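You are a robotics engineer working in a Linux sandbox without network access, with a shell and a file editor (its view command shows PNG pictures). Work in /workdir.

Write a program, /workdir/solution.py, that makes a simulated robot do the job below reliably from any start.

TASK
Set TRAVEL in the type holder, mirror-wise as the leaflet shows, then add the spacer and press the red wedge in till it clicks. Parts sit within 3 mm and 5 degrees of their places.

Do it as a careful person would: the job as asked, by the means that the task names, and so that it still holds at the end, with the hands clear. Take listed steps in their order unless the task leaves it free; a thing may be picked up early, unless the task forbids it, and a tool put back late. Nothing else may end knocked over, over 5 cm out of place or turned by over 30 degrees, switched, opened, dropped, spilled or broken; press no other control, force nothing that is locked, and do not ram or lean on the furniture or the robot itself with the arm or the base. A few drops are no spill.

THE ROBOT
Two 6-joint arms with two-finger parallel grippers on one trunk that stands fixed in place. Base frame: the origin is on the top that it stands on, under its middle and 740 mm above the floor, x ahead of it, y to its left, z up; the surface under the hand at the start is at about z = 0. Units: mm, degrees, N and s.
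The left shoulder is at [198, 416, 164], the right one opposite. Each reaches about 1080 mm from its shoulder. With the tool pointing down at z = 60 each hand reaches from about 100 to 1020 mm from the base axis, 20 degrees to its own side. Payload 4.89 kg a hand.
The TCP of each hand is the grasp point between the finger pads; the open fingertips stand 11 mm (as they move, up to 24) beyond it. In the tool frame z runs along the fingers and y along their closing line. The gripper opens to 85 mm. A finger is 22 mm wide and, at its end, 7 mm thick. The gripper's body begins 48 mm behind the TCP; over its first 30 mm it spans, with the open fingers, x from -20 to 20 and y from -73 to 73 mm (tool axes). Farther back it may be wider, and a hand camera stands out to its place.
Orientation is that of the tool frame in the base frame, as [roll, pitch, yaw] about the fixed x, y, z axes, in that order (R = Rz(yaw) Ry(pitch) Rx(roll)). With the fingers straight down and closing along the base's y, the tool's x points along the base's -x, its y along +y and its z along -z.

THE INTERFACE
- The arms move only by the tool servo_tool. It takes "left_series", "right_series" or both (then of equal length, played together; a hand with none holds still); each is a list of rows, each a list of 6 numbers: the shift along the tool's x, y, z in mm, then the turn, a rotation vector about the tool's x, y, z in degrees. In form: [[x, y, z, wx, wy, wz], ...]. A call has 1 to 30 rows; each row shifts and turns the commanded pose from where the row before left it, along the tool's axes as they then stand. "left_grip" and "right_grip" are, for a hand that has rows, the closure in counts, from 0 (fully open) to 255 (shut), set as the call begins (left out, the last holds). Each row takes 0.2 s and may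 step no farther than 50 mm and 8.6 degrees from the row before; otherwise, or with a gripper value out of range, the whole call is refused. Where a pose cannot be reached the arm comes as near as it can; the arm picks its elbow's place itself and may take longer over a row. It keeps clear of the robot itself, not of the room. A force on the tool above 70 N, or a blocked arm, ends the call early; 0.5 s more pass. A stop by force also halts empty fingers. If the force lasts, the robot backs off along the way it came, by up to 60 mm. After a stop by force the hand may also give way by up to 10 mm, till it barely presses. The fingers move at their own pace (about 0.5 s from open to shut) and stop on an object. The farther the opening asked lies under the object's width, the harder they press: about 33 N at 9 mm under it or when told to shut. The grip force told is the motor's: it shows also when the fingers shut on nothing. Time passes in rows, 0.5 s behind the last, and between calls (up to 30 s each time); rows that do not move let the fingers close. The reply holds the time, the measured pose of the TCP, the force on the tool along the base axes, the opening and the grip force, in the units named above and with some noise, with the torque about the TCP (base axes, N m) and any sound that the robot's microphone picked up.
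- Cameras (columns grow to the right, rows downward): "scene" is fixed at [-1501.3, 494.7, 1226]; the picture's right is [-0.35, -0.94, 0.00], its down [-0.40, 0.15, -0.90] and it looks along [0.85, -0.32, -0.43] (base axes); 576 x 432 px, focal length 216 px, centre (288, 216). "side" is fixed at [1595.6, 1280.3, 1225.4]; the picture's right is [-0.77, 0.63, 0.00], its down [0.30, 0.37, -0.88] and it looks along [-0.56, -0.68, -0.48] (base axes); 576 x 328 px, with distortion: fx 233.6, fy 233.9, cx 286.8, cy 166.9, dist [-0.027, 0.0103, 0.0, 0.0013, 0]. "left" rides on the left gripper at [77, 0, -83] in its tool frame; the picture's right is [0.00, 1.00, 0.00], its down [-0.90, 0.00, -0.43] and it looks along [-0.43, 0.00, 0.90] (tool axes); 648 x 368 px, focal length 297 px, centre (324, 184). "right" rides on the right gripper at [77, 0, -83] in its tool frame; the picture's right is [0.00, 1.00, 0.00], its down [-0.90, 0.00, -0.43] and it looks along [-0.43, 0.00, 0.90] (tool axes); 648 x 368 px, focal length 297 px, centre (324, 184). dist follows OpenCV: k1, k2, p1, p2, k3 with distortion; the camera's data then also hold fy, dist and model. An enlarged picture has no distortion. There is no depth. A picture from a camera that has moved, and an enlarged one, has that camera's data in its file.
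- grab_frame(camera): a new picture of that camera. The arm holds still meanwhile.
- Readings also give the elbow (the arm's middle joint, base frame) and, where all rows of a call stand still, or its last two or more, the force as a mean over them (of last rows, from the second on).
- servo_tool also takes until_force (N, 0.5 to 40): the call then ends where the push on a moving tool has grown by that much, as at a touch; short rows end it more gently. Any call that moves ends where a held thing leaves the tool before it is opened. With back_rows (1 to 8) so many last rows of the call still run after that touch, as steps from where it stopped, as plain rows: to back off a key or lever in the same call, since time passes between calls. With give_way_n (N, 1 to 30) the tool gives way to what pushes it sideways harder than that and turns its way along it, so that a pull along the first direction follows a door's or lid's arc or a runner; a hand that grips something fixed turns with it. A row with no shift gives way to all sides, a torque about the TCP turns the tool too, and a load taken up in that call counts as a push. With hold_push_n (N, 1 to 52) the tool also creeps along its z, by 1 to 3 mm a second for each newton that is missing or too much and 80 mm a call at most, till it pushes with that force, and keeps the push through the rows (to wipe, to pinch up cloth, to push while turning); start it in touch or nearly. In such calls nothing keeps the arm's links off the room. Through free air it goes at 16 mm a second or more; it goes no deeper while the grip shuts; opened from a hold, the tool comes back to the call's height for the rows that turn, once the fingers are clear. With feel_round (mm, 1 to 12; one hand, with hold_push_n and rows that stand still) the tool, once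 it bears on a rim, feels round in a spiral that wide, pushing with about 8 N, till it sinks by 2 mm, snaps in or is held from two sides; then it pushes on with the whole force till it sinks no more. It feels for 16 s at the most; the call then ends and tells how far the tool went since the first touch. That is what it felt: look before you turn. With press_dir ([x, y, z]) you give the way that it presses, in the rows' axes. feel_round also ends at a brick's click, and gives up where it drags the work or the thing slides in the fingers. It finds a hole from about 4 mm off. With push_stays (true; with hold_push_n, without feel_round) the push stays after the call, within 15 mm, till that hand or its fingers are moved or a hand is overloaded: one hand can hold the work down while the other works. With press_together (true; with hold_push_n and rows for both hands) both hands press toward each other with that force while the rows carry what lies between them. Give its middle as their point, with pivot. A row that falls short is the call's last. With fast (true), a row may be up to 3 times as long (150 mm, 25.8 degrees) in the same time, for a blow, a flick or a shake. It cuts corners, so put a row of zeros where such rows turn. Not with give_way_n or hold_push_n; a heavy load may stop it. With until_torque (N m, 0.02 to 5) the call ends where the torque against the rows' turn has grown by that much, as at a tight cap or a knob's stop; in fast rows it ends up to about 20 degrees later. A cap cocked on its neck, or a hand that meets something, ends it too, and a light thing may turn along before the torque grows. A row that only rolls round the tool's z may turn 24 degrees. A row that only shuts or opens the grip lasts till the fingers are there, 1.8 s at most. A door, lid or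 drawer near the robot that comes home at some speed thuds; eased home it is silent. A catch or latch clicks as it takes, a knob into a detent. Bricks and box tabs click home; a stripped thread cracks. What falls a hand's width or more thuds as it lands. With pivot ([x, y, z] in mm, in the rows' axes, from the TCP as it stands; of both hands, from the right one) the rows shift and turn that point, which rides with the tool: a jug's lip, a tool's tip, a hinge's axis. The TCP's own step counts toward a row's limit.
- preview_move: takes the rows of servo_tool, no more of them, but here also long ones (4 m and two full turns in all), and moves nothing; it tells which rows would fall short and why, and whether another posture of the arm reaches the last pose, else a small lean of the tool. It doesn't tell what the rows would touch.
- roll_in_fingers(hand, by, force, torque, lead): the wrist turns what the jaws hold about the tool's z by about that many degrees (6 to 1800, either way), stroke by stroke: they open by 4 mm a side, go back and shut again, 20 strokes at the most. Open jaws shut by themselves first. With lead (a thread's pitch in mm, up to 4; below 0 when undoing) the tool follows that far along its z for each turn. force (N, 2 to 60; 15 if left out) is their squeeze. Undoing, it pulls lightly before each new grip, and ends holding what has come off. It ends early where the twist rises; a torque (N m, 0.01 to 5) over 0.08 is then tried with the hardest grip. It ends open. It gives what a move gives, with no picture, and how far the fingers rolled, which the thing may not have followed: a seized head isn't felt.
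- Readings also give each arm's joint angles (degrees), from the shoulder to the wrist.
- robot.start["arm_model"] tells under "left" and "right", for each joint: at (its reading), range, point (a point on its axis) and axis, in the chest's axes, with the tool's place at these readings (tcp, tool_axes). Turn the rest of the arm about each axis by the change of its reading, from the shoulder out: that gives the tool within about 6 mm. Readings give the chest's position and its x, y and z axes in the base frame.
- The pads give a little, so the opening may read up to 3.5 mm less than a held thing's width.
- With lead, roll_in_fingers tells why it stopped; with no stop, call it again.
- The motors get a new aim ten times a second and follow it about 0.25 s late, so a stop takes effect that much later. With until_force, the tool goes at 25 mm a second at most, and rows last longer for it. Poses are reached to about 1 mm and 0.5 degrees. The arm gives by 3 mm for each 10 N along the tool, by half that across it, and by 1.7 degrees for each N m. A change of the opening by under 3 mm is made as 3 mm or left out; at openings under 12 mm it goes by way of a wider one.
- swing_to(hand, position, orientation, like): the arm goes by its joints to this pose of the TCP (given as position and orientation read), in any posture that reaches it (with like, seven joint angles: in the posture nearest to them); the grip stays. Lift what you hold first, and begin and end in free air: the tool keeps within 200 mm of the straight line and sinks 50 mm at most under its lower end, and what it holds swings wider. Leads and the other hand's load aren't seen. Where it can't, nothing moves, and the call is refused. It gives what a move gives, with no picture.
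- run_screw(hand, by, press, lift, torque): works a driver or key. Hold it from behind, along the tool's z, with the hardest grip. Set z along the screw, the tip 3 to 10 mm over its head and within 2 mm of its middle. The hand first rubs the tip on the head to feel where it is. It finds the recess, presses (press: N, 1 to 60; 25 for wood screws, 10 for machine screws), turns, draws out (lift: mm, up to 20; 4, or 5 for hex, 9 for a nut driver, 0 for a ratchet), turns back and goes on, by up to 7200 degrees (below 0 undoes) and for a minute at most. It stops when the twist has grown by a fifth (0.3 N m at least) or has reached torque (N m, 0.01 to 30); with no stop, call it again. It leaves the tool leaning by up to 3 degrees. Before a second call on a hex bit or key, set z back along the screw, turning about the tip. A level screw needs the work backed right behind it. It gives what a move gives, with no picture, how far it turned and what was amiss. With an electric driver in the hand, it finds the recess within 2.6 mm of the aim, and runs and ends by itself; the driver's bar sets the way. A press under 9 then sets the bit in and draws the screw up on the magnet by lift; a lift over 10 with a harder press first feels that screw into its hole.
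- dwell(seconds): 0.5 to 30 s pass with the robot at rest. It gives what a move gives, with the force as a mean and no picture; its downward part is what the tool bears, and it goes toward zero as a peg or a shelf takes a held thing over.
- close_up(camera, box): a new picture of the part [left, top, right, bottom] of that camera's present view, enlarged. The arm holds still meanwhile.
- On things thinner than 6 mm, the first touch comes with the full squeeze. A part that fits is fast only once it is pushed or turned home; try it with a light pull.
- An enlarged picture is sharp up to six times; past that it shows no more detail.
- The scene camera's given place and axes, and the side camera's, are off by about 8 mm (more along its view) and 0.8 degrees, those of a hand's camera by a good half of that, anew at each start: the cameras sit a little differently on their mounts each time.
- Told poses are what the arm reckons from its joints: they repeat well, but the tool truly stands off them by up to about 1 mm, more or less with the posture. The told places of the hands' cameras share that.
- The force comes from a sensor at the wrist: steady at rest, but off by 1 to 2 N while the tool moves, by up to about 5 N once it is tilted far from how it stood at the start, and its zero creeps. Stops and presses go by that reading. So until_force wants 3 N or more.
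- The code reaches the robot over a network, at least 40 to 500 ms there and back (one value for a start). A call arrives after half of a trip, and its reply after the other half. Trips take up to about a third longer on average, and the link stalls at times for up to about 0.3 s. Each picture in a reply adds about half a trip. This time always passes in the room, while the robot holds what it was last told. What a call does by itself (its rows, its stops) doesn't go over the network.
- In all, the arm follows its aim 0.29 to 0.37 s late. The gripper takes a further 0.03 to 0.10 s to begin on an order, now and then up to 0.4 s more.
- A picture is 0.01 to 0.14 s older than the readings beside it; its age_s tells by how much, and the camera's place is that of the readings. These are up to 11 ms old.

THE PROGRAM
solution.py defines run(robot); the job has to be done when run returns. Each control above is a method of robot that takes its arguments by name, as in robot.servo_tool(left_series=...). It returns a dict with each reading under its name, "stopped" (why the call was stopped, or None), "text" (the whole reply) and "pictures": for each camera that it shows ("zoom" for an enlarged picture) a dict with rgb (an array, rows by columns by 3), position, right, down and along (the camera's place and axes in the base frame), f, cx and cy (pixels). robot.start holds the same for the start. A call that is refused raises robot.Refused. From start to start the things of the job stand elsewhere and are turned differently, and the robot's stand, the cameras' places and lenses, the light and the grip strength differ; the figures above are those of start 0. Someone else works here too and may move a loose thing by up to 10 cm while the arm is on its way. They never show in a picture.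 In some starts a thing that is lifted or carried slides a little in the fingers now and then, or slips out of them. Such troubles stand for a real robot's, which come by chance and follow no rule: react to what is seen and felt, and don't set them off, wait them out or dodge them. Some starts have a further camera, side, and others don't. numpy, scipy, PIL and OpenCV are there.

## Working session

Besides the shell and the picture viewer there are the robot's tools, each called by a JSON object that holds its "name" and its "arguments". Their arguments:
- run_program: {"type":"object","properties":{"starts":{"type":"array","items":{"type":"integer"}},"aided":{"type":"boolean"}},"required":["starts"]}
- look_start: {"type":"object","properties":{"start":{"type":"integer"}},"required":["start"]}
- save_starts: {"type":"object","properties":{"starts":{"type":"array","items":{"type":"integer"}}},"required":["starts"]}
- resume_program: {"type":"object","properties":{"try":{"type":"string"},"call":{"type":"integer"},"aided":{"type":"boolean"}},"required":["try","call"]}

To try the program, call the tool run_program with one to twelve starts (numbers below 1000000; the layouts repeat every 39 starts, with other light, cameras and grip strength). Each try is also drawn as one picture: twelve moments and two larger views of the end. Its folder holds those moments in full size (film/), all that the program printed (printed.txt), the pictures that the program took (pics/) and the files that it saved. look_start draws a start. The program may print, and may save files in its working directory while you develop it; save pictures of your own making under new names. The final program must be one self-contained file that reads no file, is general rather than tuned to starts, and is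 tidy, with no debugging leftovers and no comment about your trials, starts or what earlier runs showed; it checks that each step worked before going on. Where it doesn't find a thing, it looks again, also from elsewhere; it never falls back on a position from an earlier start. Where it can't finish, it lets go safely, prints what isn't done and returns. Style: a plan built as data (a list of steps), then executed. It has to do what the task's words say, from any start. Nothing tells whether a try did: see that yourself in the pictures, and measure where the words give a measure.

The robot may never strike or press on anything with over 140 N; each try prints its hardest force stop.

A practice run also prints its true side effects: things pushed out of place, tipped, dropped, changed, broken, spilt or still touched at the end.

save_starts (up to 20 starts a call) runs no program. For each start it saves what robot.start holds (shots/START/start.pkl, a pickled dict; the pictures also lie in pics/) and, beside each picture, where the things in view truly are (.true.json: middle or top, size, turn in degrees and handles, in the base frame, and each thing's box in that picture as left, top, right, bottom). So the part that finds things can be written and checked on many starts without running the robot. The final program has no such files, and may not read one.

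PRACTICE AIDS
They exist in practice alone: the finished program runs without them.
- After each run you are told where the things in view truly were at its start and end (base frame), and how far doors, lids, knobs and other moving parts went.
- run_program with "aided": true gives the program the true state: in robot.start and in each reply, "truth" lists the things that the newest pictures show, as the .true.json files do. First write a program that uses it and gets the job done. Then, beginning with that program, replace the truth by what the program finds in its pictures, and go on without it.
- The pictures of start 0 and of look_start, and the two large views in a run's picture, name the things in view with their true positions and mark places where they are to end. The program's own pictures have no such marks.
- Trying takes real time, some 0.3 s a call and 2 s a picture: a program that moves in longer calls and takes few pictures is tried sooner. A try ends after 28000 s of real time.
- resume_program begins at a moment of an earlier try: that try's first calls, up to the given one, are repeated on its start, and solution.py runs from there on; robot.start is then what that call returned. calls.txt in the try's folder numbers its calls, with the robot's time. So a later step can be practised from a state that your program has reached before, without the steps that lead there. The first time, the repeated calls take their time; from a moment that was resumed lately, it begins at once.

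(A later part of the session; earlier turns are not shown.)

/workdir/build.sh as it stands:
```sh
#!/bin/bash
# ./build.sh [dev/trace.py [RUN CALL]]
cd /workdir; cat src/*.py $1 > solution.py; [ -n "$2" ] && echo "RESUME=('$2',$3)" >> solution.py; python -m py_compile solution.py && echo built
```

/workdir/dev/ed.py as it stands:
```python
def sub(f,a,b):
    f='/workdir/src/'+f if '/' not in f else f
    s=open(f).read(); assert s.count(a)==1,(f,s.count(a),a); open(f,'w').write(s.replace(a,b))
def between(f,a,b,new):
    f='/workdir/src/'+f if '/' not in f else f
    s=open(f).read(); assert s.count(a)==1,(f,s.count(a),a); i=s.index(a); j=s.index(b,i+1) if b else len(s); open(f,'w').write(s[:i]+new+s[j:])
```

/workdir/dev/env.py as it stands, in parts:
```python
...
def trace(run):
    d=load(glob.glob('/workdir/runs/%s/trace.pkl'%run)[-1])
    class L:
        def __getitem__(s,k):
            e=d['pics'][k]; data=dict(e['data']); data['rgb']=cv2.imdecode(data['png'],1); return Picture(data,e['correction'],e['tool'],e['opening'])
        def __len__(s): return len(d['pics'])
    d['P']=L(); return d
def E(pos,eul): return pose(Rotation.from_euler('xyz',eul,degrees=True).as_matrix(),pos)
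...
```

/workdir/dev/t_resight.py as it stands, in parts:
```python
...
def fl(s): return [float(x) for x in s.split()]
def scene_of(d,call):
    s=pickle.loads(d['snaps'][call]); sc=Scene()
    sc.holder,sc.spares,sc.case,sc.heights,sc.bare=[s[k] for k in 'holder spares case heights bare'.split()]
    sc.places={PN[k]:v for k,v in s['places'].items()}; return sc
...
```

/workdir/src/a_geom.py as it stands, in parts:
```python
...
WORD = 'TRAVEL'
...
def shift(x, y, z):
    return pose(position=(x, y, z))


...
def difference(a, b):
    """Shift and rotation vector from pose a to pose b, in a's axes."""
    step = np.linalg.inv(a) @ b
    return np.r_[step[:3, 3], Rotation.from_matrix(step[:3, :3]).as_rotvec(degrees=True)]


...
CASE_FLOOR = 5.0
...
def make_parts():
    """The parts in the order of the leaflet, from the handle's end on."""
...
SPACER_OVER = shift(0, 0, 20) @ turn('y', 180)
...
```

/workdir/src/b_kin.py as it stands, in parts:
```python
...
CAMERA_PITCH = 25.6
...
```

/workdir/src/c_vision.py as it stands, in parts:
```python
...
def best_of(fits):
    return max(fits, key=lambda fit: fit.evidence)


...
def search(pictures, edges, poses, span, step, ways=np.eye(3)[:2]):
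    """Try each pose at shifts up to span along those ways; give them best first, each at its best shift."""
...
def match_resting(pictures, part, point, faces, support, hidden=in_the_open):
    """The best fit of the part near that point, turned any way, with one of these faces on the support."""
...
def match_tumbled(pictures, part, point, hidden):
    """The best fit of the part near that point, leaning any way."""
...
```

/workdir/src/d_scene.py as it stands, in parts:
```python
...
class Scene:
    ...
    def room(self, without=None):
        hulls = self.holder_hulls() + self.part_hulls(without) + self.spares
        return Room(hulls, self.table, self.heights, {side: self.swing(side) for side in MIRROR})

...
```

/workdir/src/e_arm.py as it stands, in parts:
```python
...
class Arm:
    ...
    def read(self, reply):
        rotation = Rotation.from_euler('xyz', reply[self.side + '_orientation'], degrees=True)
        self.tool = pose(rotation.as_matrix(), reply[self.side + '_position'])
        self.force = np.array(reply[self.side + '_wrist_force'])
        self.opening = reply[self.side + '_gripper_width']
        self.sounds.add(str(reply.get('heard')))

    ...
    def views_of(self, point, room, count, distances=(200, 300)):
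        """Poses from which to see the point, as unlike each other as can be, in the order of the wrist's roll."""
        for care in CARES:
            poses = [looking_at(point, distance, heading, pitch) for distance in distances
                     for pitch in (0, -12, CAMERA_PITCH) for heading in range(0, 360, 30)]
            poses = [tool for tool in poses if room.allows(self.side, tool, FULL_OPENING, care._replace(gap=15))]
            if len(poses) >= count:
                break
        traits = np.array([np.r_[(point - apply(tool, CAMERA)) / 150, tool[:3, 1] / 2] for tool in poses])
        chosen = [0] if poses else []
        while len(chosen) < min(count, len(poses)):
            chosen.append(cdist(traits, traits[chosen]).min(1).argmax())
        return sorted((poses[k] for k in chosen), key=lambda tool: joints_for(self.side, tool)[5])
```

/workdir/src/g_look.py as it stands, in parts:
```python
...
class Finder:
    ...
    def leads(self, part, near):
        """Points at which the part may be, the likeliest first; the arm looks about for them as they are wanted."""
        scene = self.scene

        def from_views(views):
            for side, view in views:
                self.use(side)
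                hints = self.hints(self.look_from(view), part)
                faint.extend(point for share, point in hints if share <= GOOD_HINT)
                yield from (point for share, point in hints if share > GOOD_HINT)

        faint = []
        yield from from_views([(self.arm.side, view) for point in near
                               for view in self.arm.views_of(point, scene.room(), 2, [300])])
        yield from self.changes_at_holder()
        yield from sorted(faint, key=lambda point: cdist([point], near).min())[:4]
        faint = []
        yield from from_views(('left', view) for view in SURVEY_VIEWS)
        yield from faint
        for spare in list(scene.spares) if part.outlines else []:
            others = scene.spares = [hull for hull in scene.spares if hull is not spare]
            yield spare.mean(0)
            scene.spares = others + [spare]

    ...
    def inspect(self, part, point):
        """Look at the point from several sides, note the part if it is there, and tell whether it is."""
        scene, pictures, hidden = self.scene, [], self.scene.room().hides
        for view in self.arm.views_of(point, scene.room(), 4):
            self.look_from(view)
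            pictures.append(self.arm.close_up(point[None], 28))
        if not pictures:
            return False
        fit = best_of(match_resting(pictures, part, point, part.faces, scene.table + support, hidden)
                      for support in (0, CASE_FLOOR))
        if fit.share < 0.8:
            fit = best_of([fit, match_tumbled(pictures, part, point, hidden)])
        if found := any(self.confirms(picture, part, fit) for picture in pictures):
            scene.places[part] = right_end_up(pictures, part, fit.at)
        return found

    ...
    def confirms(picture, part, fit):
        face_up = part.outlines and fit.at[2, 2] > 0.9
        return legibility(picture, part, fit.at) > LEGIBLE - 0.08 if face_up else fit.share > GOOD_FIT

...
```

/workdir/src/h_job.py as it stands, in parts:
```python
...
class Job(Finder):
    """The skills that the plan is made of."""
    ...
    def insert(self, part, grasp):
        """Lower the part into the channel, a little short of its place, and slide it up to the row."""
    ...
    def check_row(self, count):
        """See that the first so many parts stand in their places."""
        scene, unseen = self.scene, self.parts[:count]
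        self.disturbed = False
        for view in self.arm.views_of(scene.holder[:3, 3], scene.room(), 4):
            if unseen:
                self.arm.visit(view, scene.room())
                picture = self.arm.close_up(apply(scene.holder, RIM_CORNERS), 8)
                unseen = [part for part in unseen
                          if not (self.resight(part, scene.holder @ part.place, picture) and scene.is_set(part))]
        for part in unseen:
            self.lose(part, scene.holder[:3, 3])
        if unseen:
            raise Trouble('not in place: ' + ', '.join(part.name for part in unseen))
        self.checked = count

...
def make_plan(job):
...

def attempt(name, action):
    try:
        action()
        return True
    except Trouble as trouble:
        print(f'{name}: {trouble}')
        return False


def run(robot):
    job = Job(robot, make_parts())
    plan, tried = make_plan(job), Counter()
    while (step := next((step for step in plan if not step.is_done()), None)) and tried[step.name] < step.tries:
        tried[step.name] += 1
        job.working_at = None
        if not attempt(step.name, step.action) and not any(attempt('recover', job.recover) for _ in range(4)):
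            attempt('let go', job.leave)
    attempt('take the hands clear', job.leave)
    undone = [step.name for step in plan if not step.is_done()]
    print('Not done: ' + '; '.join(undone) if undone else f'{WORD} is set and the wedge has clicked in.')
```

```bash
cd /workdir && cat > dev/t_inspect.py <<'EOF'
exec(open('/workdir/dev/t_resight.py').read().split("if __name__")[0])
def inspects(pattern):
  for f in sorted(glob.glob('runs/%s/log.txt'%pattern)):
    run=f.split('/')[1]; d=trace(run); L=open(f).read().split('\n'); call=None
    if 'snaps' not in d: continue
    for n,l in enumerate(L):
        if mm:=re.search(r'STEP .* call (\d+)',l):
            if int(mm[1]) in d['snaps']: call=int(mm[1])
        if m0:=re.search(r' inspect (\w+) \[([^\]]*)\]',l):
            ks=[]
            for l2 in L[n+1:n+30]:
                if mm:=re.search(r' pic (\d+) f (\d+)',l2):
                    if int(mm[2])>400: ks.append(int(mm[1]))
                if mm:=re.search(r'confirms pic\d+ \w+ Fit\('+num+r' (\S+).*(True|False)',l2):
                    sc=scene_of(d,call); part=PN[m0[1]]; sc.places.pop(part,None)
                    yield run,n+1,ks,[d['P'][k] for k in ks],part,np.array(fl(m0[2])),E(fl(mm[1]),fl(mm[2])),float(mm[3]),sc; break
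def same(part,a,b):
    al=list(part.alike)+([SPACER_OVER@x for x in part.alike] if part.name=='spacer' else [])
    return min((difference(a@shift(*part.middle),b@x@shift(*part.middle)) for x in al),key=np.linalg.norm).round(0)
if __name__=='__main__' and len(sys.argv)>1:
  for run,line,ks,P,part,pt,old,share,sc in inspects(sys.argv[1]):
    h=sc.room().hides; t=time.time()
    f=best_of(match_resting(P,part,pt,part.faces,sc.table+s,h) for s in (0,CASE_FLOOR)); t1=time.time()
    g=match_tumbled(P,part,pt,h); t2=time.time()
    print(run,ks[0],part.name,'old %.2f'%share,'rest %.2f %s'%(f.share,f.evidence),same(part,old,f.at),'tumb %.2f %s'%(g.share,g.evidence),same(part,f.at,g.at),'%.0fs %.0fs'%(t1-t,t2-t1),flush=True)
EOF
time python dev/t_inspect.py '025*' 2>&1 | sed 's/  */ /g'
```

```text
025_start1 26 spacer old 0.84 rest 0.88 158 [-0. -0. 0. 0. 0. -0.] tumb 0.88 158 [-0. -0. -0. -1. 1. 0.] 1s 3s
025_start1 32 wedge old 0.83 rest 0.93 229 [ 0. -0. -0. -0. 0. -0.] tumb 0.94 235 [ 0. 0. 0. 0. -1. -0.] 1s 11s
025_start1 75 spacer old 0.93 rest 0.93 189 [-0. -0. -0. 0. 0. 0.] tumb 0.89 173 [ 0. -0. 0. -0. -0. -0.] 1s 3s
025_start1 159 L old 0.40 rest 0.28 -168 [ -6. -4. 0. -67. 71. -67.] tumb 0.32 -133 [ -3. 1. 9. -127. -117. -38.] 2s 3s
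025_start1 176 L old 0.43 rest 0.23 -253 [ -1. 5. -1. 17. -0. -179.] tumb 0.22 -226 [ 0. -4. -8. -62. 40. 42.] 2s 3s
025_start1 226 L old 0.19 rest 0.00 -inf [ 2. -1. 2. -8. 180. 0.] tumb 0.00 -inf [ -5. -5. 4. -111. 119. 18.] 2s 3s
025_start1 243 L old 0.65 rest 0.75 49 [-0. 0. 0. 0. -0. -0.] tumb 0.99 94 [ 2. -2. -4. 1. -1. -180.] 2s 3s
025_start1 299 L old 0.44 rest 0.22 -265 [ -1. -5. -2. 1. -0. 180.] tumb 0.22 -228 [ -0. 3. -8. 52. 63. -105.] 2s 3s
025_start1 406 L old 0.39 rest 0.23 -263 [ 0. 0. 0. -0. -0. 180.] tumb 0.21 -241 [ -0. 3. -8. 51. 63. -107.] 2s 3s
025_start1 527 L old 0.16 rest 0.00 -inf [ -0. -2. 1. -90. -8. -8.] tumb 0.00 -inf [ 1. 2. 4. -153. -16. -15.] 2s 3s
025_start1 537 L old 0.44 rest 0.32 -148 [ -1. 0. -0. 127. -127. -2.] tumb 0.22 -221 [ 4. -2. 1. -93. 11. 135.] 2s 3s
025_start10 24 wedge old 0.83 rest 0.94 235 [ 0. 0. -0. 0. 0. 0.] tumb 0.94 237 [ 0. -0. -0. -0. -1. 0.] 1s 10s
025_start10 34 spacer old 0.85 rest 0.91 236 [-0. -0. -0. 0. 0. 0.] tumb 0.91 238 [ 0. 0. 0. 0. -0. 0.] 1s 3s
025_start19 23 spacer old 0.97 rest 1.00 114 [ 0. 0. -0. 0. -0. 0.] tumb 1.00 114 [ 1. 0. -3. -0. -8. -0.] 1s 3s
025_start19 29 wedge old 0.85 rest 0.93 254 [ 0. 0. -0. 0. 0. 0.] tumb 0.93 250 [ 0. 0. -0. -0. -1. -0.] 1s 10s
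025_start19 51 T old 0.89 rest 0.94 323 [ 0. 0. -0. 0. 0. -0.] tumb 0.94 328 [ 0. -0. 0. 0. -0. -0.] 2s 3s
025_start19 90 spacer old 0.93 rest 0.91 223 [-0. -0. -0. 0. 0. -0.] tumb 0.91 223 [ 0. -0. 0. -0. -1. -0.] 1s 3s
025_start19 145 spacer old 0.42 rest 0.44 -34 [-1. -1. -3. 90. 0. 0.] tumb 0.46 -15 [ 0. -3. 2. -22. -14. -57.] 1s 3s
025_start19 175 spacer old 0.38 rest 0.40 -45 [-0. -0. -0. -0. -0. -0.] tumb 0.53 13 [11. 0. -3. -0. -1. -0.] 1s 3s
025_start19 191 spacer old 0.41 rest 0.41 -54 [ 0. 0. -0. 0. 0. -0.] tumb 0.47 -12 [ -1. -6. -7. 4. 31. -68.] 1s 3s
025_start19 197 spacer old 0.35 rest 0.42 -41 [14. -5. 6. 0. 0. -0.] tumb 0.59 32 [-8. 25. 11. 22. 5. 23.] 2s 3s
025_start19 235 spacer old 0.42 rest 0.42 -46 [ 0. -0. 0. -0. -0. -0.] tumb 0.44 -26 [ 1. -6. 7. -8. 40. 70.] 2s 3s
025_start19 245 spacer old 0.35 rest 0.36 -60 [-0. 0. 0. 0. -0. 0.] tumb 0.57 31 [ -3. -18. -10. 69. -67. -70.] 1s 3s
025_start19 270 spacer old 0.35 rest 0.43 -33 [-0. -0. 0. -0. -0. 0.] tumb 0.53 15 [ 15. -11. 5. -1. 0. -0.] 1s 3s
025_start19 287 spacer old 0.41 rest 0.42 -44 [0. 0. 0. 0. 0. 0.] tumb 0.47 -9 [ -0. -7. 4. -21. 5. 32.] 1s 3s
025_start19 327 spacer old 0.39 rest 0.46 -24 [-0. -0. -0. 0. 0. -0.] tumb 0.45 -20 [ 1. -5. 6. -6. 33. 66.] 2s 3s
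025_start19 355 spacer old 0.35 rest 0.38 -51 [ 0. 0. -0. 0. 0. -0.] tumb 0.53 15 [11. -0. 2. 0. 1. -1.] 1s 3s
025_start19 376 spacer old 0.38 rest 0.39 -47 [-0. -0. 0. -0. 0. -0.] tumb 0.57 33 [11. -0. 2. 1. 1. 0.] 1s 3s
025_start19 411 spacer old 0.42 rest 0.43 -38 [ 0. 0. -0. -0. 0. 0.] tumb 0.44 -27 [ -1. -5. -7. 10. 40. -67.] 1s 3s
025_start19 421 spacer old 0.36 rest 0.39 -47 [-4. 11. -3. 0. 0. 0.] tumb 0.57 31 [15. 11. -5. -1. -1. 0.] 1s 3s
025_start19 456 spacer old 0.43 rest 0.48 -10 [ 0. 0. 0. -0. 0. 0.] tumb 0.45 -17 [ -0. -3. -4. 22. -15. 57.] 1s 3s
025_start19 466 spacer old 0.38 rest 0.41 -39 [-0. 0. -0. -0. 0. 0.] tumb 0.45 -18 [ -0. 0. -0. -3. 2. -68.] 1s 3s
025_start19 538 spacer old 0.41 rest 0.44 -31 [ 0. -0. 0. -1. -0. 0.] tumb 0.52 10 [-7. 0. 2. 0. 49. -9.] 1s 3s
025_start23 23 spacer old 0.85 rest 0.85 182 [0. 0. 0. 0. 0. 0.] tumb 0.84 176 [-0. 0. -0. 0. 0. 0.] 1s 3s
025_start23 29 wedge old 0.84 rest 0.93 212 [ 0. -0. 0. -0. 0. -0.] tumb 0.94 220 [ 0. -0. -0. -0. -1. 1.] 1s 11s
025_start23 42 R old 0.93 rest 0.95 209 [ 0. -0. -0. -0. -0. -180.] tumb 0.94 203 [-0. 0. 0. 1. -0. -0.] 2s 4s
025_start23 56 R old 0.96 rest 0.92 325 [ 0. -0. 0. 0. 0. 0.] tumb 0.93 333 [ 0. 0. -0. 0. -0. -0.] 2s 3s
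025_start23 65 R old 0.89 rest 0.88 355 [ 0. 0. -0. 0. 0. 0.] tumb 0.89 361 [ 0. -0. -0. -0. -1. 0.] 2s 3s
025_start23 99 E old 0.79 rest 0.95 393 [ 0. -0. -0. 0. 0. -0.] tumb 0.92 361 [ 0. 0. -0. 1. -1. 0.] 2s 3s
025_start23 111 E old 0.97 rest 0.94 350 [ 0. 0. -0. 0. 0. -0.] tumb 0.98 376 [ 0. -0. 0. -1. -0. 0.] 2s 3s
025_start23 125 E old 0.81 rest 0.93 398 [ 0. 0. 0. 0. 0. -0.] tumb 0.91 378 [ 0. -0. -0. -1. -1. -0.] 2s 3s
025_start23 142 L old 0.93 rest 0.96 264 [ 0. 0. 0. -0. -0. 0.] tumb 0.99 282 [ 0. -0. 0. -0. -1. -0.] 2s 3s
025_start23 153 L old 0.93 rest 0.91 287 [ 0. -0. -0. 0. 0. 0.] tumb 0.91 286 [-0. 0. -0. 0. 0. 0.] 2s 3s
025_start23 167 spacer old 0.93 rest 0.94 156 [-0. -0. 0. 0. 0. -0.] tumb 0.94 157 [-0. 0. 0. 0. -1. -0.] 1s 3s
025_start24 26 spacer old 0.95 rest 0.96 266 [-0. -0. -0. 0. 0. 0.] tumb 0.95 262 [-0. -0. -0. -0. 0. -0.] 1s 3s
025_start24 32 wedge old 0.78 rest 0.90 220 [-0. -0. -0. 0. 0. 0.] tumb 0.90 224 [ 0. 0. -0. -0. -1. 0.] 2s 11s
025_start24 53 T old 0.93 rest 0.95 360 [0. 0. 0. 0. 0. 0.] tumb 0.94 353 [-0. -0. -0. -0. 1. 0.] 2s 3s
025_start24 69 R old 0.81 rest 0.82 217 [-0. 0. -0. 0. 0. 0.] tumb 0.87 256 [-0. -0. 0. -0. 1. 0.] 2s 4s
025_start24 79 R old 0.81 rest 0.85 222 [ 0. 0. -0. -0. -0. 0.] tumb 0.87 238 [ 0. 0. -0. 2. -0. -180.] 2s 4s
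025_start24 94 R old 0.78 rest 0.82 257 [ 0. 0. 0. -180. -0. 0.] tumb 0.81 249 [ -0. -0. 0. 2. -0. 180.] 2s 4s
025_start24 105 R old 0.78 rest 0.82 261 [ -0. -0. 0. 0. -180. -0.] tumb 0.83 265 [-0. -0. -0. 1. 1. -0.] 2s 3s
025_start24 116 R old 0.81 rest 0.83 265 [ -0. -0. 0. 0. -180. -0.] tumb 0.81 247 [ 0. -0. 0. 0. -1. 0.] 2s 4s
025_start24 131 R old 0.96 rest 0.98 283 [ 0. -0. 0. -0. 0. -180.] tumb 0.98 283 [-0. 0. 0. -0. -0. -0.] 2s 4s
025_start24 144 R old 0.75 rest 0.75 206 [ -0. -0. 0. 0. -0. 180.] tumb 0.82 230 [ 0. -0. -0. -180. 0. 2.] 2s 4s
025_start27 24 spacer old 0.85 rest 0.95 165 [ 0. 0. -0. 0. 0. -0.] tumb 0.95 167 [-0. 0. 0. 1. -0. -0.] 1s 3s
025_start27 30 wedge old 0.90 rest 0.94 209 [ 0. -0. 0. -0. 0. -0.] tumb 0.92 199 [ 0. -0. -0. -0. -1. 0.] 1s 12s
025_start27 74 T old 0.94 rest 0.94 386 [ 0. 0. 0. 0. 0. -0.] tumb 0.93 377 [ 0. -0. 0. -0. -1. -0.] 2s 4s
025_start27 87 R old 0.23 rest 0.20 -222 [ -3. -10. 7. 18. 179. -0.] tumb 0.10 -286 [ 0. 6. 7. 22. -46. 117.] 2s 3s
025_start27 125 R old 0.25 rest 0.21 -216 [ -2. -0. 2. 127. 128. -0.] tumb 0.11 -278 [ 3. 6. 6. 42. -20. 44.] 2s 4s
025_start27 168 R old 0.20 rest 0.22 -214 [ -4. -10. 7. 20. 179. -0.] tumb 0.11 -337 [ -3. 5. 5. 45. 16. -33.] 2s 4s
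025_start27 208 R old 0.19 rest 0.21 -220 [ -3. -10. 7. -19. -179. -0.] tumb 0.00 -inf [ -3. 7. 9. 29. 42. -105.] 2s 4s
025_start27 271 R old 0.18 rest 0.16 -185 [ -2. 2. 5. 54. -78. 54.] tumb 0.22 -174 [-1. -1. -0. -5. 6. 76.] 2s 4s
025_start27 293 R old 0.17 rest 0.21 -220 [ 3. 10. 7. -179. 18. 0.] tumb 0.12 -281 [ 3. 6. 7. 16. 53. -141.] 2s 3s
025_start27 371 R old 0.26 rest 0.21 -220 [ -2. -0. 2. -127. -128. -0.] tumb 0.11 -277 [ 3. 6. 5. 41. -20. 44.] 2s 4s
025_start27 393 R old 0.35 rest 0.32 -121 [ 0. -2. 10. 0. -127. -127.] tumb 0.28 -128 [ 0. -7. 2. -67. -69. -69.] 2s 4s
025_start27 416 R old 0.19 rest 0.21 -220 [ 4. 9. 7. -179. 21. 0.] tumb 0.12 -264 [ 3. 7. 7. 39. 19. -54.] 2s 3s
025_start27 439 R old 0.27 rest 0.24 -142 [-0. 0. -0. 0. -0. 0.] tumb 0.27 -111 [ 0. 15. -0. -48. 49. 82.] 2s 3s
025_start27 461 R old 0.55 rest 0.48 -6 [-0. 0. 0. -0. 0. 90.] tumb 0.71 10 [ -0. 2. -1. 68. -70. 68.] 2s 3s
025_start27 470 R old 0.26 rest 0.21 -220 [ -2. -0. 2. 127. 128. -0.] tumb 0.11 -273 [ -3. 6. 8. 24. -45. 117.] 2s 3s
025_start27 512 R old 0.20 rest 0.00 -inf [ 3. 8. 7. 179. -15. 0.] tumb 0.12 -269 [ -3. 5. 8. 25. -45. 116.] 2s 3s
025_start27 553 R old 0.26 rest 0.18 -242 [ -2. -0. 2. -128. 126. 0.] tumb 0.11 -292 [ -3. -5. 5. -42. 20. 45.] 2s 3s
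025_start27 592 R old 0.17 rest 0.21 -218 [ 10. -4. 7. -113. 140. 0.] tumb 0.12 -265 [ 3. 7. 7. 42. -13. 29.] 2s 3s
025_start27 618 R old 0.28 rest 0.26 -202 [ 2. -1. 0. 2. -90. -2.] tumb 0.30 -167 [ -2. -1. 4. 17. -14. -157.] 2s 3s
025_start32 23 spacer old 0.75 rest 0.94 254 [-0. -0. 0. 0. 0. 0.] tumb 0.94 254 [-0. 0. 0. 0. 0. -0.] 2s 3s
025_start32 29 wedge old 0.71 rest 0.85 169 [ 0. -0. 0. -0. 0. -0.] tumb 0.87 168 [ 1. 0. 0. 1. -5. -2.] 1s 11s
025_start35 25 spacer old 0.87 rest 0.92 176 [-0. 0. 0. 0. 0. 0.] tumb 0.89 164 [-0. -0. -0. 0. 1. 0.] 1s 3s
025_start35 43 wedge old 0.85 rest 0.85 187 [ 0. -0. -0. -0. 0. -0.] tumb 0.90 222 [ 0. 0. 0. 0. -1. -1.] 1s 11s
real	7m17.552s
user	7m15.978s
sys	0m0.462s
```

```bash
cd /workdir && cat > /tmp/e7.py <<'EOF'
import sys; sys.path.insert(0,'dev')
from ed import *
sub('e_arm.py',"for pitch in (0, -12, CAMERA_PITCH)","for pitch in (0, -16, CAMERA_PITCH)")
sub('g_look.py',"if found := any(self.confirms(picture, part, fit) for picture in pictures):","if found := fit.evidence > 30 and any(self.confirms(picture, part, fit) for picture in pictures):")
sub('g_look.py',"if fit.share < 0.8:\n","if fit.share < 0.85:\n")
between('h_job.py',"def attempt(name, action):","",'''def attempt(name, action):
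    """Run the action; print and give the trouble that it meets, if any."""
    try:
        action()
        return None
    except Trouble as trouble:
        print(f'{name}: {trouble}')
        return trouble


def run(robot):
    job = Job(robot, make_parts())
    plan, tried = make_plan(job), Counter()
    while (step := next((step for step in plan if not step.is_done()), None)) and tried[step.name] < step.tries:
        job.working_at = None
        trouble = attempt(step.name, step.action)
        tried[step.name] += 10 if isinstance(trouble, NotFound) else 1
        if trouble and all(attempt('recover', job.recover) for _ in range(4)):
            attempt('let go', job.leave)
    attempt('take the hands clear', job.leave)
    undone = [step.name for step in plan if not step.is_done()]
    print('Not done: ' + '; '.join(undone) if undone else f'{WORD} is set and the wedge has clicked in.')
''')
sub('h_job.py',"        scene, unseen = self.scene, self.parts[:count]\n","        scene, unseen = self.scene, self.parts[:count]\n")
sub('g_look.py',"yield from sorted(faint, key=lambda point: cdist([point], near).min())[:4]","yield from sorted(faint, key=lambda point: min(np.linalg.norm(point - other) for other in near))[:4]")
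EOF
python /tmp/e7.py; ./build.sh dev/trace.py
```

```text
built
```

{"name": "run_program", "arguments": {"starts": [35,1,24,19,27,23], "aided": true}}

```text
start 35: the program ran to its end; ended at 498 s after 279 calls; force stops 0; side effects: none; picture: runs/028_start35/film.png
truly, at the start (base frame, mm): brass letter t type middle [447.0, 371.0, 17.0], turned -118.0 degrees; brass letter r type middle [426.0, 239.0, 17.0], turned 62.0 degrees; brass letter a type middle [523.0, 330.0, 17.0], turned 62.0 degrees; brass letter v type middle [428.0, 334.0, 17.0], turned -118.0 degrees; brass letter e type middle [504.0, 293.0, 17.0], turned -118.0 degrees; brass letter l type middle [485.0, 351.0, 17.0], turned -28.0 degrees; foil stamp leaflet middle [541.0, 20.0, 133.0], turned -136.0 degrees; brass letter n type middle [466.0, 314.0, 17.0], turned -118.0 degrees; type case middle [456.0, 295.0, 6.0], turned -118.0 degrees; brass letter w type middle [408.0, 297.0, 17.0], turned 62.0 degrees; brass letter p type middle [446.0, 276.0, 17.0], turned -118.0 degrees
truly, at the end (base frame, mm): brass letter t type middle [219.0, 120.0, 38.0], turned -135.0 degrees; brass letter r type middle [230.0, 131.0, 38.0], turned -135.0 degrees; brass letter a type middle [242.0, 143.0, 38.0], turned -135.0 degrees; brass letter v type middle [254.0, 154.0, 38.0], turned -135.0 degrees; brass letter e type middle [264.0, 165.0, 38.0], turned -135.0 degrees; brass letter l type middle [275.0, 176.0, 38.0], turned -135.0 degrees; steel spacer middle [284.0, 185.0, 36.0], turned -135.0 degrees; red locking wedge middle [294.0, 195.0, 37.0], turned -135.0 degrees; brass letter y type middle [388.0, 260.0, 17.0], turned -118.0 degrees; brass letter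 w type middle [408.0, 297.0, 17.0], turned 62.0 degrees; brass letter k type middle [464.0, 219.0, 17.0], turned -28.0 degrees; brass letter p type middle [446.0, 276.0, 17.0], turned -118.0 degrees; brass letter f type middle [484.0, 256.0, 17.0], turned -118.0 degrees; type case middle [456.0, 295.0, 6.0], turned -118.0 degrees; brass letter n type middle [466.0, 314.0, 17.0], turned -118.0 degrees; foil stamp leaflet middle [541.0, 20.0, 133.0], turned -136.0 degrees
set the wedge: the arm cannot get there
TRAVEL is set and the wedge has clicked in.
86 pics 350s swing 5

start 1: the program ran to its end; ended at 495 s after 239 calls; force stops 0; side effects: none; picture: runs/028_start1/film.png
truly, at the start (base frame, mm): brass letter t type middle [357.0, 439.0, 17.0], turned -106.0 degrees; brass letter r type middle [364.0, 306.0, 17.0], turned 74.0 degrees; brass letter a type middle [440.0, 415.0, 17.0], turned 74.0 degrees; brass letter v type middle [346.0, 399.0, 17.0], turned -106.0 degrees; brass letter e type middle [428.0, 375.0, 17.0], turned -106.0 degrees; brass letter l type middle [398.0, 427.0, 17.0], turned -16.0 degrees; brass letter n type middle [387.0, 387.0, 17.0], turned -106.0 degrees; type case middle [381.0, 367.0, 6.0], turned -106.0 degrees; brass letter f type middle [417.0, 335.0, 17.0], turned -106.0 degrees; brass letter p type middle [375.0, 347.0, 17.0], turned -106.0 degrees; brass letter w type middle [334.0, 358.0, 17.0], turned 74.0 degrees; brass letter k type middle [405.0, 294.0, 17.0], turned -16.0 degrees; brass letter y type middle [323.0, 318.0, 17.0], turned -106.0 degrees
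truly, at the end (base frame, mm): brass letter t type middle [219.0, 120.0, 38.0], turned -135.0 degrees; brass letter r type middle [230.0, 131.0, 38.0], turned -135.0 degrees; brass letter a type middle [242.0, 143.0, 38.0], turned -135.0 degrees; brass letter v type middle [253.0, 155.0, 38.0], turned -135.0 degrees; brass letter e type middle [264.0, 165.0, 38.0], turned -135.0 degrees; brass letter l type middle [275.0, 176.0, 38.0], turned -135.0 degrees; steel spacer middle [284.0, 185.0, 36.0], turned -135.0 degrees; red locking wedge middle [294.0, 195.0, 37.0], turned -135.0 degrees; foil stamp leaflet middle [461.0, 89.0, 133.0], turned -137.0 degrees; brass letter y type middle [323.0, 318.0, 17.0], turned -106.0 degrees; brass letter w type middle [334.0, 358.0, 17.0], turned 74.0 degrees; brass letter p type middle [375.0, 347.0, 17.0], turned -106.0 degrees; type case middle [381.0, 367.0, 6.0], turned -106.0 degrees; brass letter n type middle [387.0, 387.0, 17.0], turned -106.0 degrees; passport cover middle [103.0, -124.0, 5.0], turned -139.0 degrees; foil order slip middle [187.0, -216.0, 0.0], turned -141.0 degrees
TRAVEL is set and the wedge has clicked in.
79 pics 326s swing 5

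start 24: the program ran to its end; ended at 1740 s after 719 calls; force stops 1, the hardest at 75 N; side effects: none; picture: runs/028_start24/film.png
truly, at the start (base frame, mm): brass letter r type middle [214.0, 588.0, 17.0], turned 98.0 degrees; brass letter a type middle [239.0, 718.0, 17.0], turned 98.0 degrees; brass letter e type middle [245.0, 677.0, 17.0], turned -82.0 degrees; red locking wedge middle [163.0, 127.0, 4.0], turned -81.0 degrees; foil order slip middle [435.0, 130.0, 0.0], turned -96.0 degrees; wooden palm middle [320.0, -113.0, 57.0], turned -90.0 degrees; passport cover middle [310.0, 135.0, 5.0], turned -94.0 degrees; palm block middle [320.0, -118.0, 15.0], turned -90.0 degrees; wooden thumb middle [185.0, 11.0, 44.0], turned -90.0 degrees; medium wooden finger middle [185.0, -39.0, 50.0], turned -90.0 degrees; short wooden finger middle [185.0, -85.0, 42.0], turned -90.0 degrees; long wooden finger middle [185.0, -131.0, 56.0], turned -90.0 degrees; finger block middle [185.0, -85.0, 10.0], turned -90.0 degrees; medium wooden finger middle [185.0, -177.0, 50.0], turned -90.0 degrees; brass letter f type middle [251.0, 635.0, 17.0], turned -82.0 degrees
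truly, at the end (base frame, mm): brass letter t type middle [220.0, 390.0, 38.0], turned -90.0 degrees; brass letter r type middle [220.0, 406.0, 38.0], turned -90.0 degrees; brass letter a type middle [220.0, 422.0, 38.0], turned -90.0 degrees; brass letter v type middle [220.0, 438.0, 38.0], turned -90.0 degrees; brass letter e type middle [220.0, 454.0, 38.0], turned -90.0 degrees; brass letter l type middle [220.0, 468.0, 38.0], turned -90.0 degrees; steel spacer middle [220.0, 481.0, 36.0], turned 90.0 degrees; red locking wedge middle [220.0, 496.0, 37.0], turned -90.0 degrees; brass letter k type middle [263.0, 587.0, 17.0], turned 16.0 degrees; brass letter y type middle [171.0, 582.0, 17.0], turned -82.0 degrees; brass letter p type middle [207.0, 631.0, 17.0], turned -72.0 degrees; brass letter f type middle [251.0, 635.0, 17.0], turned -82.0 degrees; brass letter w type middle [166.0, 623.0, 17.0], turned 98.0 degrees; foil stamp leaflet middle [453.0, 529.0, 133.0], turned -79.0 degrees; type case middle [205.0, 650.0, 6.0], turned -82.0 degrees; brass letter n type middle [202.0, 671.0, 17.0], turned -82.0 degrees
set the R: stopped in row 6 (left hand): the held thing left the tool; the commanded pose is now the measured one
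set the R: the fingers met something on the way down
set the R: the fingers met something on the way down
set the R: the fingers met something on the way down
set the R: the fingers met something on the way down
set the R: the fingers met something on the way down
set the R: stopped in row 6 (right hand): the force on the tool passed its limit at 75 N (the readings are from after the stop) (hand on the other arm); the commanded pose is now the measured one
set the R: the fingers are 3.8 mm apart: the part is not squarely between them
set the R: it did not stay as it was put
set the V: the arm cannot get there
set the V: the arm cannot get there
set the E: the arm fell short of its aim
press the wedge in till it clicks: the arm fell short of its aim
TRAVEL is set and the wedge has clicked in.
239 pics 1176s swing 180

start 19: the program ran to its end; ended at 721 s after 320 calls; force stops 0; side effects: none; picture: runs/028_start19/film.png
truly, at the start (base frame, mm): brass letter t type middle [262.0, 736.0, 17.0], turned -71.0 degrees; brass letter r type middle [344.0, 631.0, 17.0], turned 109.0 degrees; brass letter a type middle [344.0, 764.0, 17.0], turned 109.0 degrees; brass letter v type middle [276.0, 696.0, 17.0], turned -71.0 degrees; brass letter e type middle [357.0, 724.0, 17.0], turned -71.0 degrees; brass letter l type middle [303.0, 750.0, 17.0], turned 19.0 degrees; red locking wedge middle [367.0, 221.0, 4.0], turned -59.0 degrees; wooden palm middle [370.0, -113.0, 57.0], turned -90.0 degrees; brass letter n type middle [317.0, 710.0, 17.0], turned -71.0 degrees; passport cover middle [360.0, 135.0, 5.0], turned -94.0 degrees; palm block middle [370.0, -118.0, 15.0], turned -90.0 degrees; type case middle [323.0, 690.0, 6.0],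 turned -71.0 degrees; foil order slip middle [485.0, 130.0, 0.0], turned -96.0 degrees; brass letter w type middle [290.0, 656.0, 17.0], turned 109.0 degrees; brass letter p type middle [330.0, 670.0, 17.0], turned -71.0 degrees; brass letter f type middle [371.0, 684.0, 17.0], turned -71.0 degrees
truly, at the end (base frame, mm): brass letter t type middle [270.0, 390.0, 38.0], turned -90.0 degrees; brass letter r type middle [270.0, 406.0, 38.0], turned -90.0 degrees; brass letter a type middle [270.0, 422.0, 38.0], turned -90.0 degrees; brass letter v type middle [270.0, 438.0, 38.0], turned -90.0 degrees; brass letter e type middle [270.0, 454.0, 38.0], turned -90.0 degrees; brass letter l type middle [270.0, 468.0, 38.0], turned -90.0 degrees; steel spacer middle [270.0, 481.0, 36.0], turned -90.0 degrees; red locking wedge middle [270.0, 496.0, 37.0], turned -90.0 degrees; brass letter y type middle [303.0, 617.0, 17.0], turned -71.0 degrees; brass letter w type middle [290.0, 656.0, 17.0], turned 109.0 degrees; brass letter p type middle [330.0, 670.0, 17.0], turned -71.0 degrees; brass letter k type middle [385.0, 645.0, 17.0], turned 19.0 degrees; type case middle [323.0, 690.0, 6.0], turned -71.0 degrees; brass letter f type middle [371.0, 684.0, 17.0], turned -71.0 degrees; brass letter n type middle [317.0, 710.0, 17.0], turned -71.0 degrees; foil stamp leaflet middle [560.0, 451.0, 133.0], turned -88.0 degrees
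TRAVEL is set and the wedge has clicked in.
90 pics 417s swing 180

start 27: the program ran to its end; ended at 1922 s after 854 calls; force stops 0; side effects: none; picture: runs/028_start27/film.png
truly, at the start (base frame, mm): brass letter a type middle [244.0, 767.0, 17.0], turned 91.0 degrees; brass letter e type middle [245.0, 725.0, 17.0], turned -89.0 degrees; wooden palm middle [370.0, -113.0, 57.0], turned -90.0 degrees; foil order slip middle [485.0, 130.0, 0.0], turned -96.0 degrees; palm block middle [370.0, -118.0, 15.0], turned -90.0 degrees; passport cover middle [360.0, 135.0, 5.0], turned -94.0 degrees; medium wooden finger middle [235.0, -39.0, 50.0], turned -90.0 degrees; wooden thumb middle [235.0, 11.0, 44.0], turned -90.0 degrees; brass letter f type middle [246.0, 683.0, 17.0], turned -89.0 degrees; short wooden finger middle [235.0, -85.0, 42.0], turned -90.0 degrees; long wooden finger middle [235.0, -131.0, 56.0], turned -90.0 degrees; type case middle [202.0, 703.0, 6.0], turned -89.0 degrees; brass letter k type middle [247.0, 641.0, 17.0], turned 1.0 degrees; finger block middle [235.0, -85.0, 10.0], turned -90.0 degrees; medium wooden finger middle [235.0, -177.0, 50.0], turned -90.0 degrees; brass letter w type middle [160.0, 681.0, 17.0], turned 91.0 degrees
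truly, at the end (base frame, mm): brass letter t type middle [270.0, 390.0, 38.0], turned -90.0 degrees; brass letter r type middle [270.0, 406.0, 38.0], turned -90.0 degrees; brass letter a type middle [270.0, 422.0, 38.0], turned -90.0 degrees; brass letter v type middle [270.0, 438.0, 38.0], turned -90.0 degrees; brass letter e type middle [270.0, 454.0, 38.0], turned -90.0 degrees; brass letter l type middle [270.0, 468.0, 38.0], turned -90.0 degrees; steel spacer middle [270.0, 481.0, 36.0], turned 90.0 degrees; red locking wedge middle [270.0, 496.0, 37.0], turned -91.0 degrees; type case middle [202.0, 703.0, 6.0], turned -89.0 degrees; foil stamp leaflet middle [504.0, 438.0, 133.0], turned -91.0 degrees; wooden palm middle [370.0, -113.0, 57.0], turned -90.0 degrees; medium wooden finger middle [237.0, -177.0, 50.0], turned -90.0 degrees; marble plinth middle [275.0, -320.0, 66.0], turned -90.0 degrees; long wooden finger middle [236.0, -130.0, 56.0], turned -90.0 degrees; palm block middle [370.0, -118.0, 15.0], turned -90.0 degrees; short wooden finger middle [236.0, -85.0, 42.0], turned -90.0 degrees
set the R: stopped in row 4 (right hand): the held thing left the tool; the commanded pose is now the measured one
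set the R: stopped in row 6 (right hand): the held thing left the tool; the commanded pose is now the measured one
set the V: it is no longer where it was
set the E: stopped in row 6 (left hand): the held thing left the tool; the commanded pose is now the measured one
set the E: stopped in row 7 (right hand): the held thing left the tool; the commanded pose is now the measured one
set the spacer: stopped in row 20 (left hand): the held thing left the tool; the commanded pose is now the measured one
set the spacer: the fingers are 0.0 mm apart: the part is not squarely between them
set the spacer: stopped in row 6 (right hand): the held thing left the tool; the commanded pose is now the measured one
set the spacer: stopped in row 9 (right hand): the arm was blocked (forearm on something outside); the commanded pose is now the measured one
recover: stopped in row 6 (right hand): the arm was blocked (forearm on something outside); the commanded pose is now the measured one
recover: stopped in row 7 (right hand): the arm was blocked (forearm on something outside); the commanded pose is now the measured one
set the spacer: stopped in row 10 (right hand): the arm was blocked (forearm on something outside); the commanded pose is now the measured one
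TRAVEL is set and the wedge has clicked in.
262 pics 1324s swing 180

start 23: the program ran to its end; ended at 771 s after 366 calls; force stops 0; side effects: none; picture: runs/028_start23/film.png
truly, at the start (base frame, mm): brass letter r type middle [184.0, 546.0, 17.0], turned 92.0 degrees; brass letter a type middle [223.0, 674.0, 17.0], turned 92.0 degrees; brass letter e type middle [224.0, 632.0, 17.0], turned -88.0 degrees; red locking wedge middle [114.0, 246.0, 4.0], turned 8.0 degrees; foil order slip middle [485.0, 80.0, 0.0], turned -96.0 degrees; passport cover middle [360.0, 85.0, 5.0], turned -94.0 degrees; wooden palm middle [370.0, -163.0, 57.0], turned -90.0 degrees; wooden thumb middle [235.0, -39.0, 44.0], turned -90.0 degrees; brass letter f type middle [225.0, 590.0, 17.0], turned -88.0 degrees; medium wooden finger middle [235.0, -89.0, 50.0], turned -90.0 degrees; palm block middle [370.0, -168.0, 15.0], turned -90.0 degrees; type case middle [182.0, 609.0, 6.0], turned -88.0 degrees; brass letter k type middle [227.0, 548.0, 17.0], turned 2.0 degrees; short wooden finger middle [235.0, -135.0, 42.0], turned -90.0 degrees; long wooden finger middle [235.0, -181.0, 56.0], turned -90.0 degrees; finger block middle [235.0, -135.0, 10.0], turned -90.0 degrees
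truly, at the end (base frame, mm): brass letter t type middle [270.0, 340.0, 38.0], turned -90.0 degrees; brass letter r type middle [270.0, 356.0, 38.0], turned -90.0 degrees; brass letter a type middle [270.0, 372.0, 38.0], turned -90.0 degrees; brass letter v type middle [270.0, 388.0, 38.0], turned -90.0 degrees; brass letter e type middle [270.0, 404.0, 38.0], turned -90.0 degrees; brass letter l type middle [270.0, 418.0, 38.0], turned -90.0 degrees; steel spacer middle [270.0, 431.0, 36.0], turned 90.0 degrees; red locking wedge middle [270.0, 446.0, 37.0], turned -90.0 degrees; brass letter k type middle [227.0, 548.0, 17.0], turned 2.0 degrees; brass letter f type middle [225.0, 590.0, 17.0], turned -88.0 degrees; brass letter y type middle [141.0, 545.0, 17.0], turned -88.0 degrees; brass letter p type middle [182.0, 588.0, 17.0], turned -88.0 degrees; brass letter w type middle [139.0, 587.0, 17.0], turned 92.0 degrees; foil stamp leaflet middle [557.0, 425.0, 133.0], turned -88.0 degrees; type case middle [182.0, 609.0, 6.0], turned -88.0 degrees; brass letter n type middle [181.0, 630.0, 17.0], turned -88.0 degrees
set the L: it did not stay as it was put
TRAVEL is set and the wedge has clicked in.
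118 pics 480s swing 180
```

```bash
cd /workdir && grep -n "TROUBLE\|STEP\|next_move" runs/028_start24/log.txt | cut -c1-260 | sed 's/  */ /g' | head -90
```

```text
1: 0.2 STEP find the holder call 0
112: 29.2 STEP find the parts call 23
158: 85.4 STEP set the T call 61
160: 86.3 next_move -> [left,[153.4 705.9 5. ][ 0. 0. -82.1],G([ 0. 0. 32.2][180. 0. 90.] w15 c0),[320. 340. 0.1][ 0. 0. 150.]]
186: 115.6 STEP set the T call 76
188: 115.6 next_move -> [right,[320.1 338.6 0. ][ 0. 0. 150.],G([ 2.3 0. 37.9][180. -30. 180.] w17 c31),None]
269: 162.2 STEP set the R call 108
271: 163.0 next_move -> [left,[213.5 587.3 5. ][ 0. 0. 98.],G([ 0. -5.5 31.5][180. -15. 90.] w16 c15),[130. 220. 0.3][0. 0. 0.]]
287: 176.8 TROUBLE set the R stopped in row 6 (left hand): the held thing left the tool; the commanded pose is now the measured one
288: 176.8 STEP recover call 118
293: 177.9 STEP set the R call 120
346: 238.4 next_move -> [left,[228.9 603.3 13.6][-48.8 -90. 0. ],G([20.7 -3.1 4.7][-90. -63.8 90. ] w26 c59),[323.2 344.7 8.4][-18.8 -90. 0. ]]
358: 249.9 TROUBLE set the R the fingers met something on the way down
359: 249.9 STEP recover call 164
362: 250.9 STEP set the R call 165
385: 281.0 next_move -> [left,[228.9 603.3 13.7][-131.4 90. 0. ],G([-20.7 3.1 4.7][-90. -63.6 -90. ] w26 c60),[323.2 344.7 8.4][-161.4 90. 0. ]]
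396: 291.9 TROUBLE set the R the fingers met something on the way down
397: 291.9 STEP recover call 187
400: 292.9 STEP set the R call 188
423: 323.5 next_move -> [left,[228.7 603.2 13.8][-131.2 90. 0. ],G([-20.7 3.1 4.7][90. 63.8 90. ] w26 c59),[323.2 344.7 8.4][-161.2 90. 0. ]]
432: 331.6 TROUBLE set the R the fingers met something on the way down
433: 331.6 STEP recover call 209
436: 332.6 STEP set the R call 210
460: 360.9 next_move -> [left,[228.9 603.3 14.1][-48.5 -90. 0. ],G([20.7 -3.1 4.7][ 90. 63.5 -90. ] w26 c60),[323.1 344.7 8.4][-18.5 -90. 0. ]]
469: 368.7 TROUBLE set the R the fingers met something on the way down
470: 368.7 STEP recover call 232
473: 369.7 STEP set the R call 233
505: 416.2 next_move -> [right,[228.9 603.2 13.5][-131.7 90. 0. ],G([-18.4 3.7 -7. ][16.3 43.8 11.5] w22 c46),[320. 340. 8.4][-131.7 90. 0. ]]
517: 434.1 TROUBLE set the R the fingers met something on the way down
518: 434.1 STEP recover call 265
521: 435.1 STEP set the R call 266
527: 437.2 TROUBLE set the R stopped in row 6 (right hand): the force on the tool passed its limit at 75 N (the readings are from after the stop) (hand on the other arm); the commanded pose is now the measured one
528: 437.2 STEP recover call 269
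531: 437.6 STEP set the R call 270
569: 502.8 next_move -> [right,[228.9 603.4 13.4][-131.5 90. 0. ],G([-18.4 3.7 -7. ][16. 43.9 11.3] w21 c45),[320. 340. 8.4][-131.5 90. 0. ]]
594: 538.2 STEP set the R call 316
596: 543.3 next_move -> [right,[319.9 341.2 8.4][-118.8 90. 0. ],G([-21.2 0. 20. ][180. -90. 0.] w17 c9),[331. 340. 8.4][-180. 90. 0.]]
606: 554.7 TROUBLE set the R the fingers are 3.8 mm apart: the part is not squarely between them
607: 554.7 STEP recover call 322
612: 556.5 STEP set the R call 324
641: 601.6 next_move -> [right,[309.2 411.6 8.7][-59.7 -90. 0. ],G([25.4 0. 18. ][180. 90. 0.] w17 c7),[320. 340. 8.4][-59.7 -90. 0. ]]
665: 627.9 STEP set the R call 358
667: 632.6 next_move -> [right,[320.4 339.7 8.3][-59.2 -90. 0. ],G([21.2 0. 20. ][180. 90. 0.] w17 c9),[320. 351. 8.4][ 90. -90. 0.]]
692: 656.6 STEP set the R call 372
694: 656.7 next_move -> [right,[320.2 353. 8.2][ 90.4 -90. 0. ],G([17.5 0. 28.5][180. 45. 0.] w17 c45),[130. 290. 0.3][0. 0. 0.]]
719: 678.1 TROUBLE set the R it did not stay as it was put
720: 678.1 STEP recover call 386
723: 678.9 STEP set the R call 387
744: 696.7 next_move -> [right,[129.3 290.7 0.3][ 0. 0. -179.1],G([ 0. 9. 32.2][180. 0. 90.] w16 c9),[130. 220. 0.3][0. 0. 0.]]
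767: 717.5 STEP set the R call 416
769: 717.5 next_move -> [right,[129. 221.7 0. ][ 0. 0. -0.1],G([ 3.7 0. 36.8][180. -40. 180.] w17 c44),None]
795: 737.9 STEP set the A call 431
797: 738.8 next_move -> [left,[238.6 717.7 5.1][ 0. 0. 97.6],G([ 0. 0. 32.2][180. 0. -90.] w17 c0),[320. 340. 0.3][ 0. 0. -120.]]
825: 770.6 STEP set the A call 448
827: 770.6 next_move -> [right,[320.5 339.8 -0. ][ 0. 0. -120.3],G([ 4.1 0. 36.9][180. 40. 0.] w17 c44),None]
856: 795.0 STEP set the V call 466
858: 796.0 next_move -> [left,[159.2 664.4 5.1][ 0. 0. -81.9],G([ 0. 0. 32.2][180. 0. 90.] w16 c0),[320. 340. 0.3][ 0. 0. 60.]]
885: 825.0 STEP set the V call 482
887: 825.1 next_move -> [right,[320.1 341.2 0. ][ 0. 0. 60.2],G([-3.8 0. 37.2][180. 0. 180.] w17 c0),None]
909: 850.6 TROUBLE set the V the arm cannot get there
910: 850.6 STEP recover call 498
926: 861.7 STEP set the V call 506
937: 864.7 next_move -> [right,[319.8 339.6 0.1][ 0. 0. 60.9],G([-3.8 0. 37.2][180. 0. 180.] w17 c0),None]
956: 883.5 TROUBLE set the V the arm cannot get there
957: 883.5 STEP recover call 522
975: 897.2 STEP set the V call 532
986: 900.1 next_move -> [right,[320. 339.8 0. ][ 0. 0. 61.3],G([-1.3 0. 38.1][180. -10. 180.] w17 c10),None]
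1012: 920.6 STEP set the E call 549
1014: 921.6 next_move -> [left,[244.4 676.2 5.1][ 0. 0. -82.],G([ 0. 0. 32.1][180. 0. -90.] w15 c0),[320. 340. 0.3][ 0. 0. -120.]]
1041: 946.2 STEP set the E call 565
1043: 946.3 next_move -> [right,[320.1 340.8 0. ][ 0. 0. -119.9],G([-1.8 0. 38.2][180. 10. 0.] w17 c10),None]
1062: 963.6 TROUBLE set the E the arm fell short of its aim
1063: 963.6 STEP recover call 576
1079: 972.8 STEP set the E call 584
1092: 975.9 next_move -> [right,[318.5 337.6 0.1][ 0. 0. -119.6],G([-1.8 0. 38.2][180. 10. 0.] w17 c10),None]
1118: 996.7 STEP set the L call 601
1120: 997.7 next_move -> [left,[196. 711.9 5. ][0. 0. 8.],G([ 0. 0. 32.1][180. 0. -90.] w14 c0),[320. 340. 0.3][ 0. 0. -120.]]
1148:1025.9 STEP set the L call 618
1150:1025.9 next_move -> [right,[320.1 340.6 0.1][ 0. 0. -120.1],G([ 0.1 0. 38.3][180. 20. 0.] w17 c20),None]
1178:1051.7 STEP set the spacer call 635
1180:1052.3 next_move -> [right,[326. 223.6 0.8][ 0. 0. 119.9],G([ 0.5 0. 37.9][180. -30. 180.] w17 c41),None]
1206:1075.1 STEP check the word and the spacer call 651
1225:1081.3 STEP set the wedge call 654
1227:1082.1 next_move -> [right,[164.7 116.6 2.7][ -0. -77.1 -81.4],G([17.9 0. 33.4][180. 38.5 0. ] w17 c39),[330. 310. 0.3][ 0. 0. 180.]]
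1250:1100.7 STEP set the wedge call 668
1252:1100.8 next_move -> [right,[329. 309.9 0. ][ 0. 0. -179.6],G([ 1.4 0. 37.9][180. -30. 180.] w17 c30),None]
1279:1134.0 STEP press the wedge in till it clicks call 685
1311:1168.5 TROUBLE press the wedge in till it clicks the arm fell short of its aim
1312:1168.5 STEP recover call 713
1315:1169.2 STEP press the wedge in till it clicks call 714
```

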